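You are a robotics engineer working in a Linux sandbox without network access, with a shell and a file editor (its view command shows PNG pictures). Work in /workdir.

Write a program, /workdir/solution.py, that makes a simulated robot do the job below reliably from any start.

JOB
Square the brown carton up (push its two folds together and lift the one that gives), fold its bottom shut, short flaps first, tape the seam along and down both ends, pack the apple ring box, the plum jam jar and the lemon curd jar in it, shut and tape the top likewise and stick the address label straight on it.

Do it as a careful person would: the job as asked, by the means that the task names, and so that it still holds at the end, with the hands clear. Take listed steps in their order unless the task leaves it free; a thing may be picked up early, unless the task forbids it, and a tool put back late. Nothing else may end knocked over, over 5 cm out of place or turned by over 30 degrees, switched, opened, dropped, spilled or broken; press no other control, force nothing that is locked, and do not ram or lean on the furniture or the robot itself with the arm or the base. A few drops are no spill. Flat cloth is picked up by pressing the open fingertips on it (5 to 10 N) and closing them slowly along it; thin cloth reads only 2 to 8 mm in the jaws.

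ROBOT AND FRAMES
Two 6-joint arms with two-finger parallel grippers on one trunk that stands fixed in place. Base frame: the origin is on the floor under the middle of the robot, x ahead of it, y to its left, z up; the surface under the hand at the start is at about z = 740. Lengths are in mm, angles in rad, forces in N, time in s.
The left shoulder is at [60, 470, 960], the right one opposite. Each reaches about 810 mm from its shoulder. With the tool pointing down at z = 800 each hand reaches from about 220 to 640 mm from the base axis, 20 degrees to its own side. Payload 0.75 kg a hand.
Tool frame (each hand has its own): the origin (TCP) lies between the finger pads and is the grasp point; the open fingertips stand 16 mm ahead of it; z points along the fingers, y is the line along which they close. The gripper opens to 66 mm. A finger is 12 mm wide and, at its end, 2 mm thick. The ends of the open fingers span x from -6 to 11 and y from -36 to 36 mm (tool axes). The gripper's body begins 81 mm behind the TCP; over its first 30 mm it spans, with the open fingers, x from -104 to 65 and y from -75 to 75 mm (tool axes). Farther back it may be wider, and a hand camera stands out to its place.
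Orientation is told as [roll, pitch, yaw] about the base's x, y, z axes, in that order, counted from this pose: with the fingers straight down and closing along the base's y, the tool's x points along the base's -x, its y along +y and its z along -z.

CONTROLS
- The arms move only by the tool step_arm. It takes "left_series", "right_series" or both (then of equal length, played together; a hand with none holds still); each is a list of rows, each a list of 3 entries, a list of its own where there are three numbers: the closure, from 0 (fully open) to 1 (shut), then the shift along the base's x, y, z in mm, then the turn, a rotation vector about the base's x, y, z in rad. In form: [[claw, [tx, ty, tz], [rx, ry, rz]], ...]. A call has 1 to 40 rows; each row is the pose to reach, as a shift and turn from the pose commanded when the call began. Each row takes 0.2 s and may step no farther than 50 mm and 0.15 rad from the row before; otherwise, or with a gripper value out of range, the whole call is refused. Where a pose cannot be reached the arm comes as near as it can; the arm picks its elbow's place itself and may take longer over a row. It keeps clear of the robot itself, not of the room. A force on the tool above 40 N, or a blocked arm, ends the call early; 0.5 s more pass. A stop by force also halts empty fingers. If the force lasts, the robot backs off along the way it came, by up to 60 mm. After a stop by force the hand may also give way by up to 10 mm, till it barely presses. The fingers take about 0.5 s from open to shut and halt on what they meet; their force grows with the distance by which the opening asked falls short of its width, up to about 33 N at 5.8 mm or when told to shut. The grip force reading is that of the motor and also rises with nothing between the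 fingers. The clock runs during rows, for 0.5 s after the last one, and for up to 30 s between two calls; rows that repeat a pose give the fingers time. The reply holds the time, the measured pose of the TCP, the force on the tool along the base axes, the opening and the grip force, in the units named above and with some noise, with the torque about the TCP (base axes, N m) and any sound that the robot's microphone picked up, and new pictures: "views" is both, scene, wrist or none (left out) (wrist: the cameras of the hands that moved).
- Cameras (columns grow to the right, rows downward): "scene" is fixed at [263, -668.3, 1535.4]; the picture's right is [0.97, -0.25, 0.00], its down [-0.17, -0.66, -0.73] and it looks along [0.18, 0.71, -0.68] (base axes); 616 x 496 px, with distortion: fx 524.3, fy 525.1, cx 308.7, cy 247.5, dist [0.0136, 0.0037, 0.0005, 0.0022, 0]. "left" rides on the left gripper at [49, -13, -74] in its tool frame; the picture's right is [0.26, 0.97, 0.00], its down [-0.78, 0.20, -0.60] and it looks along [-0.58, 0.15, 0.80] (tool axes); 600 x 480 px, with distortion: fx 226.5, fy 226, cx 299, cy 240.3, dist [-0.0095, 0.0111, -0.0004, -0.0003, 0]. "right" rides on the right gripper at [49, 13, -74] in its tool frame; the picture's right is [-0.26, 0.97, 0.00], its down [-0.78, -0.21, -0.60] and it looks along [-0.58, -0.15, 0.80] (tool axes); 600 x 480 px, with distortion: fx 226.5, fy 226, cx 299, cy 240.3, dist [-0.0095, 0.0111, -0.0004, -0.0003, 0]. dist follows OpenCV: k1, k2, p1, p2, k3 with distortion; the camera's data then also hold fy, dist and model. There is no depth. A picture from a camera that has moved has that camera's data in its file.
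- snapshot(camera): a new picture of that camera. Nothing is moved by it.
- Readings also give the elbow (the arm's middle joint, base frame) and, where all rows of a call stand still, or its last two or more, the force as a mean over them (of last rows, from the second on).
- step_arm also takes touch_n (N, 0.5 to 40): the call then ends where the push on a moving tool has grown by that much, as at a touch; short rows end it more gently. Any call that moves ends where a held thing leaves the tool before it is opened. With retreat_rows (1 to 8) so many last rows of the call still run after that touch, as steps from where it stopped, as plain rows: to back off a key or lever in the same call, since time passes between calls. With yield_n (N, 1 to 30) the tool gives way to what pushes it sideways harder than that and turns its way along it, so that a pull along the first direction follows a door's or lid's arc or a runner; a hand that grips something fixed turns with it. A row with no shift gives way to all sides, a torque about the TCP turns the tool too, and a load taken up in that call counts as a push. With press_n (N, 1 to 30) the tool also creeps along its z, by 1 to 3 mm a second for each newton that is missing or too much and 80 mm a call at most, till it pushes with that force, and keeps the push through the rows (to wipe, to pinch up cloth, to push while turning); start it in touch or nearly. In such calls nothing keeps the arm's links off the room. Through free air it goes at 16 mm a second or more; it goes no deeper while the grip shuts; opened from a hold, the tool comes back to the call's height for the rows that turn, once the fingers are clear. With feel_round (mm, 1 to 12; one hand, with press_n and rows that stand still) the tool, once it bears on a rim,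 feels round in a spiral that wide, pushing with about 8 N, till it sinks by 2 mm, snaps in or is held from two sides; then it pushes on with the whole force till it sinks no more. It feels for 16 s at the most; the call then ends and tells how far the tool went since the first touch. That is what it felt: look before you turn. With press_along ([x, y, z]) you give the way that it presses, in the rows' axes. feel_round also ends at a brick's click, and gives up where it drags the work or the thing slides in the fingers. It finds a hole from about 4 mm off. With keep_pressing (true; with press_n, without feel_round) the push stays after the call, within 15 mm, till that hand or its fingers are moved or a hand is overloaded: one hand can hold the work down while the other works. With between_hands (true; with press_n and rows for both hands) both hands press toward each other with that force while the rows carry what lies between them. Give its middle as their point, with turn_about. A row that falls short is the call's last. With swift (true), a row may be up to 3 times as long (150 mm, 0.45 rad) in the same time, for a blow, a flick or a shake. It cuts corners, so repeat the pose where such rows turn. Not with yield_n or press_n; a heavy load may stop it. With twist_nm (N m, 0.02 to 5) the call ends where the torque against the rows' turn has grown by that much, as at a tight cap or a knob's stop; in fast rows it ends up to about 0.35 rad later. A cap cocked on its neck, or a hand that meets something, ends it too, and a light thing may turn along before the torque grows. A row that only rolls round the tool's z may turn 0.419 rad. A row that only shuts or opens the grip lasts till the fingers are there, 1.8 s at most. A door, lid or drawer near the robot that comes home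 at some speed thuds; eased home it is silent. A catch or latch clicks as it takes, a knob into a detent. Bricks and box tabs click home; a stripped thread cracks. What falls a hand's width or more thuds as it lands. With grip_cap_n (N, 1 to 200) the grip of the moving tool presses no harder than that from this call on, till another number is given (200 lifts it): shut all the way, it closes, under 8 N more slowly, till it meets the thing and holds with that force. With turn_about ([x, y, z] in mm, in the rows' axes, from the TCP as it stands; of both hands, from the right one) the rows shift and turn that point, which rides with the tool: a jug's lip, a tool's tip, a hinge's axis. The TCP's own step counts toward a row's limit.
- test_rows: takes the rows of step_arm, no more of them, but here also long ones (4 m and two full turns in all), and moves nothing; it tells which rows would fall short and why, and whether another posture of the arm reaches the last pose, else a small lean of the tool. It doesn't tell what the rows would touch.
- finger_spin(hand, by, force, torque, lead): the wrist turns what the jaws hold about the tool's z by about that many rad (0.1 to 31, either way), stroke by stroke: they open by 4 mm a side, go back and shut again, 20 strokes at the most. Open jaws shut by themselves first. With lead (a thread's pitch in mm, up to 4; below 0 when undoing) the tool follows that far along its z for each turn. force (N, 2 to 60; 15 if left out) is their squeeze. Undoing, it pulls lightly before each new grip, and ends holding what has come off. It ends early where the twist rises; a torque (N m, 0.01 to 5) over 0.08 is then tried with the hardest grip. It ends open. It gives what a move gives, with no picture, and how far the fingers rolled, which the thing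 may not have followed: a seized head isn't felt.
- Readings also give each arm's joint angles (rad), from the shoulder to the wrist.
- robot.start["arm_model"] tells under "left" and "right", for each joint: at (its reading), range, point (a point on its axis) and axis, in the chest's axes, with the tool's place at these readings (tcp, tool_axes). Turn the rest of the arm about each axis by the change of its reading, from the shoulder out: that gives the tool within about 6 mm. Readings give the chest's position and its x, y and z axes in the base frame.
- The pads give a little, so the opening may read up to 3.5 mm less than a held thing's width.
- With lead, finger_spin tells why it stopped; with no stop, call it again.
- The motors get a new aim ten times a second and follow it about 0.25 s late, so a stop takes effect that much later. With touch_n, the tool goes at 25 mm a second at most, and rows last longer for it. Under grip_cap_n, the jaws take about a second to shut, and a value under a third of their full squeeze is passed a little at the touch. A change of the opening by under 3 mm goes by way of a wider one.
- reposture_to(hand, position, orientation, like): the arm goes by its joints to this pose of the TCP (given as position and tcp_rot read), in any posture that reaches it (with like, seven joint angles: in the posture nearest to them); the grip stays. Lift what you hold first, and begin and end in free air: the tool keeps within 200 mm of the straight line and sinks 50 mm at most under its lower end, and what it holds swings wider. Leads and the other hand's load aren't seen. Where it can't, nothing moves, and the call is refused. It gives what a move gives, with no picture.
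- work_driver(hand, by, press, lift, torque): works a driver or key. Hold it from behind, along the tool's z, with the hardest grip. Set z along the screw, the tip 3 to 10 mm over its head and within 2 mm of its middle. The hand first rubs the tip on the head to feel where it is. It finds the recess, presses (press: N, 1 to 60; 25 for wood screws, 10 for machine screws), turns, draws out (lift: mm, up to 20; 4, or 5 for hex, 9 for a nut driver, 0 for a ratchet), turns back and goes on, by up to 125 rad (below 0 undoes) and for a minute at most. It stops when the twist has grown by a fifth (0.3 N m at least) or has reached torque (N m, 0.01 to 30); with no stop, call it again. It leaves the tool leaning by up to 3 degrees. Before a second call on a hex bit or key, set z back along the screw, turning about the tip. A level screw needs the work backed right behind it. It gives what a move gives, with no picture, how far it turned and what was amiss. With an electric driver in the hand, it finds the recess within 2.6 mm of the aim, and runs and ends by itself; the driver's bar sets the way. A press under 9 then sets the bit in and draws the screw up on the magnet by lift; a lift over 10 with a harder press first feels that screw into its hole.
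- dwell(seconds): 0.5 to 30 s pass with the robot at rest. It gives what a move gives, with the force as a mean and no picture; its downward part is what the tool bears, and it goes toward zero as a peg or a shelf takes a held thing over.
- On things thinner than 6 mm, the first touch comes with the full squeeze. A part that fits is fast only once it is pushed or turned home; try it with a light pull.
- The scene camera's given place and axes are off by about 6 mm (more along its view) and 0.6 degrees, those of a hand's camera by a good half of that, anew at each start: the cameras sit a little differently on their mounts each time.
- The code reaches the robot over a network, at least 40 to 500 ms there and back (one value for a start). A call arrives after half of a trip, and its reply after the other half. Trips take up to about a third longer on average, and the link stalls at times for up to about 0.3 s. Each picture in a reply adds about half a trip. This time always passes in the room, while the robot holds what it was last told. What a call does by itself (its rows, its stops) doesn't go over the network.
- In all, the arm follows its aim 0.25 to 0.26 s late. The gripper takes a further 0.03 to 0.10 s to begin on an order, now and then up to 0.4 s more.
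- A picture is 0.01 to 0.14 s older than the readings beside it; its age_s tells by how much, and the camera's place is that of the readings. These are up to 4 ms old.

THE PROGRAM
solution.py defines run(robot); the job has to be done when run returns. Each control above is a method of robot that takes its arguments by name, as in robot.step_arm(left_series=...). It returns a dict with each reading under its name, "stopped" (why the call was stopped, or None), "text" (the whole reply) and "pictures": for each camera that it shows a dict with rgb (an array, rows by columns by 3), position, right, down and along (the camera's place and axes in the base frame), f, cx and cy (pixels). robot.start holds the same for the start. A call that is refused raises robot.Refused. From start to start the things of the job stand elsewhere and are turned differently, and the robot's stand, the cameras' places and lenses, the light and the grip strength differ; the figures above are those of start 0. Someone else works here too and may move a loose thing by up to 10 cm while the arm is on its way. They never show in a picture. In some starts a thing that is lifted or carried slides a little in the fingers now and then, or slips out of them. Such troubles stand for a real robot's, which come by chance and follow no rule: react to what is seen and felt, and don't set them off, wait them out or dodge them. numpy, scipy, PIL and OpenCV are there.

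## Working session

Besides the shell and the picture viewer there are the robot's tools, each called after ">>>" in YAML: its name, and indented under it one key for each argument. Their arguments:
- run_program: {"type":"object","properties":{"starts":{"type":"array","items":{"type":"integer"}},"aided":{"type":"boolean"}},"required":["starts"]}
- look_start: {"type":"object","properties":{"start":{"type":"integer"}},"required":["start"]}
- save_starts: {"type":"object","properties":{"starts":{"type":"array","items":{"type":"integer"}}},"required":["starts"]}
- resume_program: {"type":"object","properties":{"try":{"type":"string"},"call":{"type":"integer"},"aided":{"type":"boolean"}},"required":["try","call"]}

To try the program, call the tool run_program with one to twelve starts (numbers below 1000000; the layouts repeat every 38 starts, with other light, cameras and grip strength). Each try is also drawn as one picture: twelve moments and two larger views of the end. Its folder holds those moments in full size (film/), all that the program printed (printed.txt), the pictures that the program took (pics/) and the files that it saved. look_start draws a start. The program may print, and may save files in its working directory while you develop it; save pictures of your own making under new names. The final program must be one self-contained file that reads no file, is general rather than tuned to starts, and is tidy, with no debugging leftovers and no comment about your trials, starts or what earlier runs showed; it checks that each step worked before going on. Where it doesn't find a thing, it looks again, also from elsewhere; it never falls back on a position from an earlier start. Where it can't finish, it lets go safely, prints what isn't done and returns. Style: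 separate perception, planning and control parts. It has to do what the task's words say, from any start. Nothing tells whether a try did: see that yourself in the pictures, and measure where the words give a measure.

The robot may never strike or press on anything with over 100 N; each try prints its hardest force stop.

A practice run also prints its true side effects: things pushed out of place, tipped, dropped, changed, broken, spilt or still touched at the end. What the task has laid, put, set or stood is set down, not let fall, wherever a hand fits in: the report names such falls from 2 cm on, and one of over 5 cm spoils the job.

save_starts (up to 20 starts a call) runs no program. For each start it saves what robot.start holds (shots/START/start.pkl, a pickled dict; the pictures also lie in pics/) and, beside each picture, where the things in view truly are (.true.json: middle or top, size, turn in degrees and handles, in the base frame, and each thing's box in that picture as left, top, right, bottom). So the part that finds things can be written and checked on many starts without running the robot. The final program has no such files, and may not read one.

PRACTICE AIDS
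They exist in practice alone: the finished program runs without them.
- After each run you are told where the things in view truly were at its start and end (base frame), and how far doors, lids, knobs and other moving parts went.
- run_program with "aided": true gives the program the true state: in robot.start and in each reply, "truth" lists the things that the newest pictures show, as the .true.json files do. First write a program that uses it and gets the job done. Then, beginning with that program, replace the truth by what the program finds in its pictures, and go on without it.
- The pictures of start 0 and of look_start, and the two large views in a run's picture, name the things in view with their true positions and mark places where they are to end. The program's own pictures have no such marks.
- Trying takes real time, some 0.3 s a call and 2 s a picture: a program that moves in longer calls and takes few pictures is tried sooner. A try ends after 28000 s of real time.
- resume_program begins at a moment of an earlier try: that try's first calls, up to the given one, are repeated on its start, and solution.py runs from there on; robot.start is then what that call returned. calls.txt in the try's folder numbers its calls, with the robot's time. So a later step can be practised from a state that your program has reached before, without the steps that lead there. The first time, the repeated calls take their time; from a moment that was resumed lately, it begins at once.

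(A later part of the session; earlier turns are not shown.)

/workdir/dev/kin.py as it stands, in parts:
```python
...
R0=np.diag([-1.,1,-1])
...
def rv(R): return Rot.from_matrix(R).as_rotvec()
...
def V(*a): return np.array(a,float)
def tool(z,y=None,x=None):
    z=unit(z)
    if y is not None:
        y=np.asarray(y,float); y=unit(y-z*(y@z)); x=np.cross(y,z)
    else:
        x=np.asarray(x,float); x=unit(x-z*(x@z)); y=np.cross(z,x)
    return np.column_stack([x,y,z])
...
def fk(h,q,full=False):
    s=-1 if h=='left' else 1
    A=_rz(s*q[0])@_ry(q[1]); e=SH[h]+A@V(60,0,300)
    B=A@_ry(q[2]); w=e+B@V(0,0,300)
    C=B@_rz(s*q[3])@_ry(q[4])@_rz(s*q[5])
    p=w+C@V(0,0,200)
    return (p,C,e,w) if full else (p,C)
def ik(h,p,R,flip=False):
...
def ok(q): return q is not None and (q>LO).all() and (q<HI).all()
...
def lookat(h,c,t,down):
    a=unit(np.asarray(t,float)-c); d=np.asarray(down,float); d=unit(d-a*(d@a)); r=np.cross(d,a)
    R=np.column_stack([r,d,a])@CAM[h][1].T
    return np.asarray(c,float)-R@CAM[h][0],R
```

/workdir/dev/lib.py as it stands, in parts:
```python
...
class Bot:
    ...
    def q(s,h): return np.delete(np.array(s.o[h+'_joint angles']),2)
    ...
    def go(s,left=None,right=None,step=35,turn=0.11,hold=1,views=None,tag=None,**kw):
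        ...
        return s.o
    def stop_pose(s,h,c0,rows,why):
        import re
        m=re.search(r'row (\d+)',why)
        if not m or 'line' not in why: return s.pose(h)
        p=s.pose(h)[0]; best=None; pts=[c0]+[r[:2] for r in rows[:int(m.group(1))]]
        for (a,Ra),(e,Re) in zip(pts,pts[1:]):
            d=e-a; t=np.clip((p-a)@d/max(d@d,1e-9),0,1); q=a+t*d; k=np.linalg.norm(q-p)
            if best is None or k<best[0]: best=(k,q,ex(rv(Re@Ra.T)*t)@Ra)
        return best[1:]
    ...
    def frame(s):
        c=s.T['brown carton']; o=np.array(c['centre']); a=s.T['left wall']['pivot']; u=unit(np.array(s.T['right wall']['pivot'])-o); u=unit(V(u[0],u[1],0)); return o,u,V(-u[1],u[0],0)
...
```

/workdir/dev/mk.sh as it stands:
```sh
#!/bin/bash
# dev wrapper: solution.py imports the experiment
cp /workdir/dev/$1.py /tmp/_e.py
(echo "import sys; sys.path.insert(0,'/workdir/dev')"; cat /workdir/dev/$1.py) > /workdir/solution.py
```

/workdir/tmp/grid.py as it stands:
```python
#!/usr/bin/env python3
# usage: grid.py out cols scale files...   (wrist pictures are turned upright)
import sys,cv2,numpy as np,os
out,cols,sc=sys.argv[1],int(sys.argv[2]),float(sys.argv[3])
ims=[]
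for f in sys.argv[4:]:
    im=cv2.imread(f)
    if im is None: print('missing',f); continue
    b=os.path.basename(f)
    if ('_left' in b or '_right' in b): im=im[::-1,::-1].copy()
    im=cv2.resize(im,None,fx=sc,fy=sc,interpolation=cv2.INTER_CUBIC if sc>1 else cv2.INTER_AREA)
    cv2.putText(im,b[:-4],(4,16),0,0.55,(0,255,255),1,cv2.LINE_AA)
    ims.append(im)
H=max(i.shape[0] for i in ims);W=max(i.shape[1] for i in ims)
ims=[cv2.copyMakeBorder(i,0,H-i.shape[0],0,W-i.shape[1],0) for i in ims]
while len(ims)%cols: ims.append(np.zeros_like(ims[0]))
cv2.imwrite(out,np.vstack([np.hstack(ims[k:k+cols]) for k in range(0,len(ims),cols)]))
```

>>> run_program:
  starts: [0]
  aided: true

```text
start 0: the program ran to its end; ended at 43 s after 15 calls; force stops 1, the hardest at 44 N; side effects: pc label feed is still touched; pc rings is still touched; picture: runs/009_start0/film.png
truly, at the start (base frame, mm): brown carton middle [465.0, -14.0, 744.0], turned -89.0 degrees; apple ring box middle [408.0, 199.0, 771.0], turned 111.0 degrees; brown carton inside top [422.0, -15.0, 825.0], turned -89.0 degrees; plum jam jar middle [296.0, 109.0, 775.0], turned 28.0 degrees; lemon curd jar middle [309.0, 197.0, 775.0], turned 20.0 degrees; address label middle [569.0, 248.0, 815.0], turned -124.0 degrees; brown carton left bottom flap middle [379.0, 9.0, 750.0], turned to 0.0 degrees (shut 90.0, open 0.0); brown carton front bottom flap middle [376.0, -16.0, 744.0], turned to 0.0 degrees (shut 90.0, open 0.0); brown carton back bottom flap middle [379.0, -176.0, 753.0], turned to 0.0 degrees (shut 90.0, open 0.0); brown carton left wall middle [464.0, 11.0, 750.0], turned to 2.0 degrees (shut 90.0, open 0.0); brown carton right bottom flap middle [383.0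, -201.0, 747.0], turned to -0.0 degrees (shut 90.0, open 0.0); brown carton back wall middle [467.0, -174.0, 753.0], turned to 178.0 degrees (shut 90.0, open 0.0); brown carton right wall middle [468.0, -199.0, 747.0], turned to 2.0 degrees (shut 90.0, open 0.0); brown carton left top flap middle [549.0, 13.0, 750.0], turned to 0.0 degrees (shut 90.0, open 0.0); brown carton front top flap middle [553.0, -12.0, 744.0], turned to 0.0 degrees (shut 90.0, open 0.0); brown carton back top flap middle [556.0, -172.0, 753.0], turned to 0.0 degrees (shut 90.0, open 0.0)
truly, at the end (base frame, mm): brown carton middle [471.0, -8.0, 744.0], turned -89.0 degrees; apple ring box middle [407.0, 230.0, 771.0], turned 108.0 degrees; brown carton inside top [429.0, -9.0, 825.0], turned -89.0 degrees; plum jam jar middle [296.0, 109.0, 775.0], turned 28.0 degrees; lemon curd jar middle [309.0, 197.0, 775.0], turned 20.0 degrees; address label middle [569.0, 248.0, 815.0], turned -124.0 degrees; brown carton left wall middle [471.0, 17.0, 751.0], turned to 2.7 degrees (shut 90.0, open 0.0); brown carton left top flap middle [556.0, 18.0, 751.0], turned to -0.0 degrees (shut 90.0, open 0.0); brown carton left bottom flap middle [386.0, 16.0, 751.0], turned to -0.1 degrees (shut 90.0, open 0.0); brown carton front top flap middle [560.0, -7.0, 744.0], turned to 0.4 degrees (shut 90.0, open 0.0); brown carton front bottom flap middle [382.0, -9.0, 744.0], turned to 0.5 degrees (shut 90.0, open 0.0); label feeder middle [590.0, 233.0, 777.0], turned -124.0 degrees; blue tape gun middle [487.0, -477.0, 769.0], turned 19.0 degrees; brown carton right wall middle [473.0, -194.0, 748.0], turned to 2.7 degrees (shut 90.0, open 0.0); brown carton back wall middle [473.0, -168.0, 755.0], turned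 to 177.3 degrees (shut 90.0, open 0.0); brown carton right bottom flap middle [388.0, -194.0, 748.0], turned to 0.4 degrees (shut 90.0, open 0.0)
truly, parts that move: brown carton left bottom flap turns from 90 (shut) to 0 (open) degrees: 0 at the start, -0.1 to 0 on the way, -0.1 at the end; brown carton front bottom flap turns from 90 (shut) to 0 (open) degrees: 0 at the start, 0 to 0.5 on the way, 0.5 at the end; brown carton back bottom flap turns from 90 (shut) to 0 (open) degrees: 0 at the start, 0 to 0 on the way, 0 at the end; brown carton left wall turns from 90 (shut) to 0 (open) degrees: 2 at the start, 2 to 30.9 on the way, 2.7 at the end; brown carton right bottom flap turns from 90 (shut) to 0 (open) degrees: -0 at the start, -0 to 0.4 on the way, 0.4 at the end; brown carton back wall turns from 90 (shut) to 0 (open) degrees: 178 at the start, 149.1 to 178 on the way, 177.3 at the end; brown carton right wall turns from 90 (shut) to 0 (open) degrees: 2 at the start, 2 to 30.9 on the way, 2.7 at the end; brown carton left top flap turns from 90 (shut) to 0 (open) degrees: 0 at the start, 0 to 0 on the way, -0 at the end
```

```bash
cd /workdir; R=$(tmp/L); tail -n +4 $R/log.txt | cut -c1-200; P=$R/pics; tmp/grid.py tmp/a.png 3 0.9 $(ls $P/*.png | tail -n +4 | head -6)
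```

```text
#3 down t9 l [462.1 108.  756.6] e [-1.7  0.9  9.1] [-0.5  1.3 -0.4] F [-3.6  4.7 16. ] gap 40.7
#3 down t9 r [ 466.6 -302.7  758. ] e [-1.1 -2.   9.5] [0.4 1.5 0.4] F [-2.9 -2.4  9.7] gap 39.7
#4 in t11 l [465.2 107.2 756.6] e [ 1.2 12.1  9.1] [0.  2.1 1.8] F [-17.2  19.2  22.9] gap 38.1
#4 in t11 r [ 467.3 -302.1  757.8] e [ -0.3 -16.4   9.3] [ 0.3  2.  -1.5] F [-10.1  -8.6  14.8] gap 38.6
   carton [465.0, -14.0, 744.0] -89.0 0 bb=0 bt=0 bW=178 fb=0 ft=0 lb=0 lt=0 lW=2 rb=-0 rt=-0 rW=2
#5 in2 t13 r [ 465.  -282.4  759.2] e [ -2.5 -10.6   2.7] [-0.1  1.9 -0.3] F [-3.5 -4.2  1.7] gap 40.0
   carton [464.0, -9.0, 744.0] -89.0 0 bb=0 bt=0 bW=178 fb=0 ft=0 lb=0 lt=0 lW=2 rb=-0 rt=-0 rW=2
#6 a8 t14 r [ 466.1 -282.4  769.1] e [ -1.3 -14.2  -6.9] [-0.6  2.4 -0.2] F [ 5.1 -3.2 -3.6] gap 40.0
   carton [464.0, -9.0, 746.0] -88.0 2 bb=0 bt=0 bW=178 fb=0 ft=0 lb=0 lt=0 lW=2 rb=-0 rt=-0 rW=2
#7 a20 t16 r [ 469.1 -279.6  798. ] e [  1.7 -17.5  -6.3] [-0.8  1.9 -0.2] F [ 4.5 -5.8 -3.4] gap 40.0
   carton [465.0, -8.0, 753.0] -88.0 6 bb=0 bt=0 bW=178 fb=0 ft=0 lb=0 lt=0 lW=2 rb=-0 rt=-0 rW=2
#8 a45 t19 r [ 472.4 -257.6  847.7] e [  5.3 -26.6  -7.1] [-0.7  2.3 -1.4] F [ 0.6 -9.4  0.9] gap 40.0
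   carton [466.0, -9.0, 747.0] -87.0 3 bb=0 bt=0 bW=149.1 fb=0.2 ft=0 lb=0 lt=0 lW=30.9 rb=-0 rt=-0 rW=30.9
   STOP stopped in row 3 (left hand): the force on the tool passed its limit at 44 N (the readings are from after the 
#9 shift t20 l [470.6 106.1 757.1] e [0. 0. 0.] [0. 0. 0.] F [-2.   1.1  4.6] gap 38.9
#9 shift t20 r [ 471.7 -261.3  849. ] e [0. 0. 0.] [0. 0. 0.] F [ 0.3 -3.2  0.6] gap 40.0
   txt stops so far: 1, the hardest at 44 N
   carton [469.0, -11.0, 749.0] -88.0 3 bb=0 bt=0 bW=150.6 fb=0.2 ft=0 lb=0 lt=0 lW=29.4 rb=-0 rt=-0 rW=29.4
#10 tilt t22 l [476.6 111.  764.3] e [ 6.6 -2.5 11.4] [-0.8 -0.9  1.2] F [0.4 0.9 7.4] gap 39.8
   txt stops so far: 1, the hardest at 44 N
   carton [472.0, -5.0, 758.0] -89.0 5 bb=0 bt=0 bW=157.2 fb=0.2 ft=0 lb=0 lt=0 lW=22.8 rb=-0 rt=-0 rW=22.8
#11 a60 t25 r [ 468.  -276.2  871.2] e [ 0.4  5.6 -6. ] [-0.1  0.6 -0.1] F [ 5.9  0.4 -2.1] gap 40.0
   txt stops so far: 1, the hardest at 44 N
   carton [471.0, -8.0, 744.0] -89.0 0 bb=0 bt=0 bW=177.3 fb=0.5 ft=0 lb=-0.1 lt=-0 lW=2.7 rb=0.4 rt=0.2 rW=2.7
#12 a75 t27 r [ 462.8 -244.3  882. ] e [-4.4  3.  -9.4] [-0.2  1.4  0.1] F [-0.2  0.7 -2.6] gap 40.0
   txt stops so far: 1, the hardest at 44 N
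   carton [471.0, -8.0, 744.0] -89.0 0 bb=0 bt=0 bW=177.3 fb=0.5 ft=0 lb=-0.1 lt=-0 lW=2.7 rb=0.4 rt=0.2 rW=2.7
#13 a90 t28 r [ 464.2 -207.6  893. ] e [-2.7  2.7 -3.3] [-0.2  0.5  0.1] F [-2.  -1.2 -0.4] gap 40.0
   txt stops so far: 1, the hardest at 44 N
   carton [471.0, -8.0, 744.0] -89.0 0 bb=0 bt=0 bW=177.3 fb=0.5 ft=0 lb=-0.1 lt=-0 lW=2.7 rb=0.4 rt=0.2 rW=2.7
   carton [471.0, -8.0, 744.0] -89.0 0 bb=0 bt=0 bW=177.3 fb=0.5 ft=0.4 lb=-0.1 lt=-0 lW=2.7 rb=0.4 rt=0.2 rW=2.7
   carton [471.0, -8.0, 744.0] -89.0 0 bb=0 bt=0 bW=177.3 fb=0.5 ft=0.4 lb=-0.1 lt=-0 lW=2.7 rb=0.4 rt=0.2 rW=2.7
```

View /workdir/tmp/a.png

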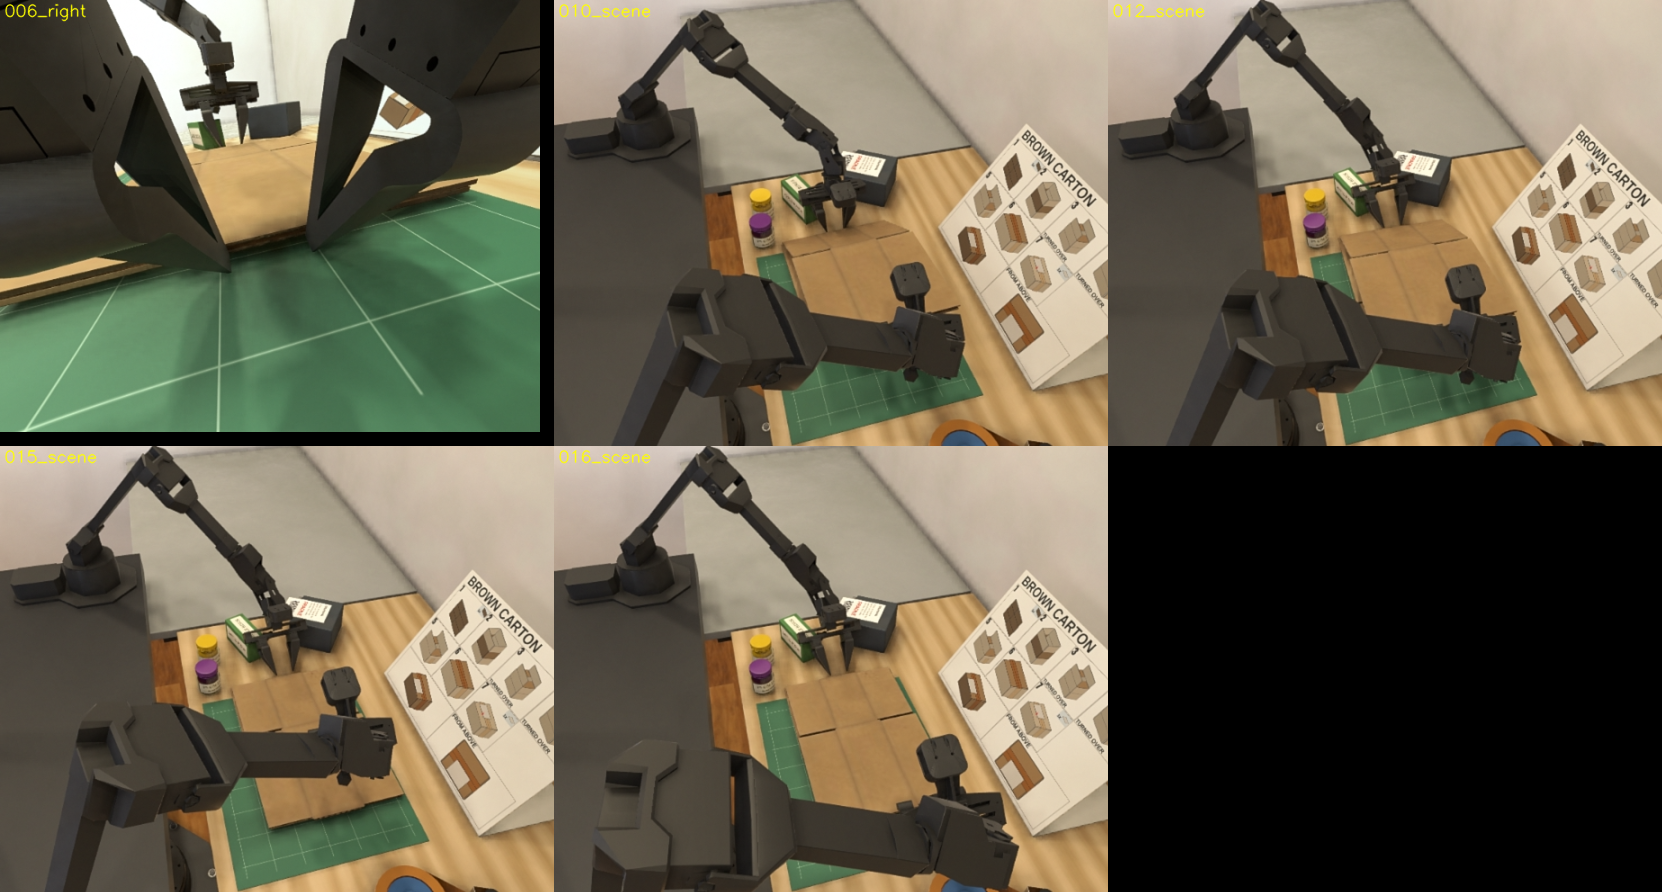

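```bash
cd /workdir
cd dev; python3 - <<'E'
s=open('lib.py').read()
s=s.replace("    def stop_pose(","""    def jway(s,h,p,R,flip=False):
        q0=s.q(h); c=[ik(h,*s.c[h],f) for f in(False,True)]; q0=min(c,key=lambda q:np.abs(q-q0).sum()); q1=ik(h,np.asarray(p,float),R,flip)
        n=2
        while True:
            P=[fk(h,q0+(q1-q0)*i/n) for i in range(n+1)]
            if all(np.linalg.norm(a[0]-e[0])<34 and np.linalg.norm(rv(a[1]@e[1].T))<0.105 for a,e in zip(P,P[1:])): return P[1:]
            n+=1
    def stop_pose(""")
open('lib.py','w').write(s)
E
cat > e4.py <<'E'
from lib import *
def run(robot):
    b=Bot(robot); rng=np.random.default_rng(1)
    o,u,v=b.frame(); C=o+u*80
    b.go(left=b.jway('left',V(380,400,1080),R0),right=b.jway('right',V(380,-560,1080),R0),hold=3,views='scene',tag='park')
    for h in H:
        k=0
        while k<22:
            c=V(rng.uniform(280,520),C[1]+rng.uniform(-100,330)*(1 if h=='left' else -1),rng.uniform(930,1120))
            t=V(450,C[1]-30,742)+V(*rng.uniform(-100,100,2),0); a=rng.uniform(-1.8,1.8)
            p,R=lookat(h,c,t,V(np.cos(a),np.sin(a),0.3)); q=ik(h,p,R)
            if not ok(q) or abs(q[3])>1.5 or abs(q[5])>2.6 or q[4]<0.35 or q[4]>2 or q[2]<0.5 or p[2]<880 or p[0]>560: continue
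            W=b.jway(h,p,R)
            if min(w[0][2] for w in W)<870 or max(w[0][0] for w in W)>590: continue
            b.go(**{h:W},hold=4,views='wrist',tag='cal'); k+=1
        b.go(**{h:b.jway(h,V(380,400 if h=='left' else -560,1080),R0)},hold=3)
E
./mk.sh e4
```

```text
(no output)
```

>>> run_program:
  starts: [0,1]
  aided: true

```text
start 0: the program ran to its end; ended at 211 s after 47 calls; force stops 0; side effects: none; picture: runs/010_start0/film.png
truly, at the start (base frame, mm): brown carton middle [465.0, -14.0, 744.0], turned -89.0 degrees; apple ring box middle [408.0, 199.0, 771.0], turned 111.0 degrees; brown carton inside top [422.0, -15.0, 825.0], turned -89.0 degrees; plum jam jar middle [296.0, 109.0, 775.0], turned 28.0 degrees; lemon curd jar middle [309.0, 197.0, 775.0], turned 20.0 degrees; address label middle [569.0, 248.0, 815.0], turned -124.0 degrees; brown carton left bottom flap middle [379.0, 9.0, 750.0], turned to 0.0 degrees (shut 90.0, open 0.0); brown carton front bottom flap middle [376.0, -16.0, 744.0], turned to 0.0 degrees (shut 90.0, open 0.0); brown carton back bottom flap middle [379.0, -176.0, 753.0], turned to 0.0 degrees (shut 90.0, open 0.0); brown carton left wall middle [464.0, 11.0, 750.0], turned to 2.0 degrees (shut 90.0, open 0.0); brown carton right bottom flap middle [383.0, -201.0, 747.0], turned to -0.0 degrees (shut 90.0, open 0.0); brown carton back wall middle [467.0, -174.0, 753.0], turned to 178.0 degrees (shut 90.0, open 0.0); brown carton right wall middle [468.0, -199.0, 747.0], turned to 2.0 degrees (shut 90.0, open 0.0); brown carton left top flap middle [549.0, 13.0, 750.0], turned to 0.0 degrees (shut 90.0, open 0.0); brown carton front top flap middle [553.0, -12.0, 744.0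], turned to 0.0 degrees (shut 90.0, open 0.0); brown carton back top flap middle [556.0, -172.0, 753.0], turned to 0.0 degrees (shut 90.0, open 0.0)
truly, at the end (base frame, mm): brown carton middle [465.0, -14.0, 744.0], turned -89.0 degrees; apple ring box middle [408.0, 199.0, 771.0], turned 111.0 degrees; brown carton inside top [422.0, -15.0, 825.0], turned -89.0 degrees; plum jam jar middle [296.0, 109.0, 775.0], turned 28.0 degrees; lemon curd jar middle [309.0, 197.0, 775.0], turned 20.0 degrees; address label middle [569.0, 248.0, 815.0], turned -124.0 degrees; blue tape gun middle [487.0, -477.0, 769.0], turned 19.0 degrees; yellow t-shirt middle [471.0, -773.0, 770.0]; label feeder middle [590.0, 233.0, 777.0], turned -124.0 degrees
truly, parts that move: brown carton left bottom flap turns from 90 (shut) to 0 (open) degrees: 0 at the start, 0 to 0 on the way, 0 at the end; brown carton front bottom flap turns from 90 (shut) to 0 (open) degrees: 0 at the start, 0 to 0 on the way, 0 at the end; brown carton back bottom flap turns from 90 (shut) to 0 (open) degrees: 0 at the start, 0 to 0 on the way, 0 at the end; brown carton left wall turns from 90 (shut) to 0 (open) degrees: 2 at the start, 2 to 2 on the way, 2 at the end; brown carton right bottom flap turns from 90 (shut) to 0 (open) degrees: -0 at the start, -0 to -0 on the way, -0 at the end; brown carton back wall turns from 90 (shut) to 0 (open) degrees: 178 at the start, 178 to 178 on the way, 178 at the end; brown carton right wall turns from 90 (shut) to 0 (open) degrees: 2 at the start, 2 to 2 on the way, 2 at the end; brown carton left top flap turns from 90 (shut) to 0 (open) degrees: 0 at the start, 0 to 0 on the way, 0 at the end

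start 1: the program ran to its end; ended at 208 s after 48 calls; force stops 0; side effects: none; picture: runs/010_start1/film.png
truly, at the start (base frame, mm): brown carton middle [386.0, -99.0, 744.0], turned -94.0 degrees; apple ring box middle [561.0, 125.0, 771.0], turned 14.0 degrees; brown carton inside top [344.0, -97.0, 825.0], turned -94.0 degrees; plum jam jar middle [293.0, 258.0, 775.0], turned 118.0 degrees; lemon curd jar middle [355.0, 160.0, 775.0], turned -49.0 degrees; address label middle [497.0, 257.0, 815.0], turned -89.0 degrees; brown carton left bottom flap middle [303.0, -69.0, 750.0], turned to 0.0 degrees (shut 90.0, open 0.0); brown carton front bottom flap middle [297.0, -94.0, 744.0], turned to 0.0 degrees (shut 90.0, open 0.0); brown carton left wall middle [387.0, -74.0, 750.0], turned to 2.0 degrees (shut 90.0, open 0.0); brown carton back bottom flap middle [287.0, -253.0, 753.0], turned to 0.0 degrees (shut 90.0, open 0.0); brown carton left top flap middle [472.0, -79.0, 750.0], turned to 0.0 degrees (shut 90.0, open 0.0); brown carton front top flap middle [475.0, -105.0, 744.0], turned to 0.0 degrees (shut 90.0, open 0.0); brown carton back wall middle [376.0, -259.0, 753.0], turned to 178.0 degrees (shut 90.0, open 0.0); brown carton right bottom flap middle [289.0, -278.0, 747.0], turned to -0.0 degrees (shut 90.0, open 0.0); label feeder middle [523.0, 258.0, 777.0], turned -89.0 degrees; brown carton right wall middle [374.0, -284.0, 747.0], turned to 2.0 degrees (shut 90.0, open 0.0)
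truly, at the end (base frame, mm): brown carton middle [386.0, -99.0, 744.0], turned -94.0 degrees; apple ring box middle [561.0, 125.0, 771.0], turned 14.0 degrees; brown carton inside top [344.0, -97.0, 825.0], turned -94.0 degrees; plum jam jar middle [293.0, 258.0, 775.0], turned 118.0 degrees; lemon curd jar middle [355.0, 160.0, 775.0], turned -49.0 degrees; address label middle [497.0, 257.0, 815.0], turned -89.0 degrees; blue tape gun middle [459.0, -487.0, 769.0], turned -1.0 degrees; label feeder middle [523.0, 258.0, 777.0], turned -89.0 degrees; yellow t-shirt middle [421.0, -774.0, 770.0]; brown carton right wall middle [374.0, -284.0, 747.0], turned to 2.0 degrees (shut 90.0, open 0.0); brown carton right top flap middle [459.0, -289.0, 747.0], turned to -0.0 degrees (shut 90.0, open 0.0); brown carton back wall middle [376.0, -259.0, 753.0], turned to 178.0 degrees (shut 90.0, open 0.0); brown carton right bottom flap middle [289.0, -278.0, 747.0], turned to -0.0 degrees (shut 90.0, open 0.0); brown carton back top flap middle [464.0, -264.0, 753.0], turned to 0.0 degrees (shut 90.0, open 0.0)
truly, parts that move: brown carton left bottom flap turns from 90 (shut) to 0 (open) degrees: 0 at the start, 0 to 0 on the way, 0 at the end; brown carton front bottom flap turns from 90 (shut) to 0 (open) degrees: 0 at the start, 0 to 0 on the way, 0 at the end; brown carton left wall turns from 90 (shut) to 0 (open) degrees: 2 at the start, 2 to 2 on the way, 2 at the end; brown carton back bottom flap turns from 90 (shut) to 0 (open) degrees: 0 at the start, 0 to 0 on the way, 0 at the end; brown carton left top flap turns from 90 (shut) to 0 (open) degrees: 0 at the start, 0 to 0 on the way, 0 at the end; brown carton front top flap turns from 90 (shut) to 0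 (open) degrees: 0 at the start, 0 to 0 on the way, 0 at the end; brown carton back wall turns from 90 (shut) to 0 (open) degrees: 178 at the start, 178 to 178 on the way, 178 at the end; brown carton right bottom flap turns from 90 (shut) to 0 (open) degrees: -0 at the start, -0 to -0 on the way, -0 at the end
```

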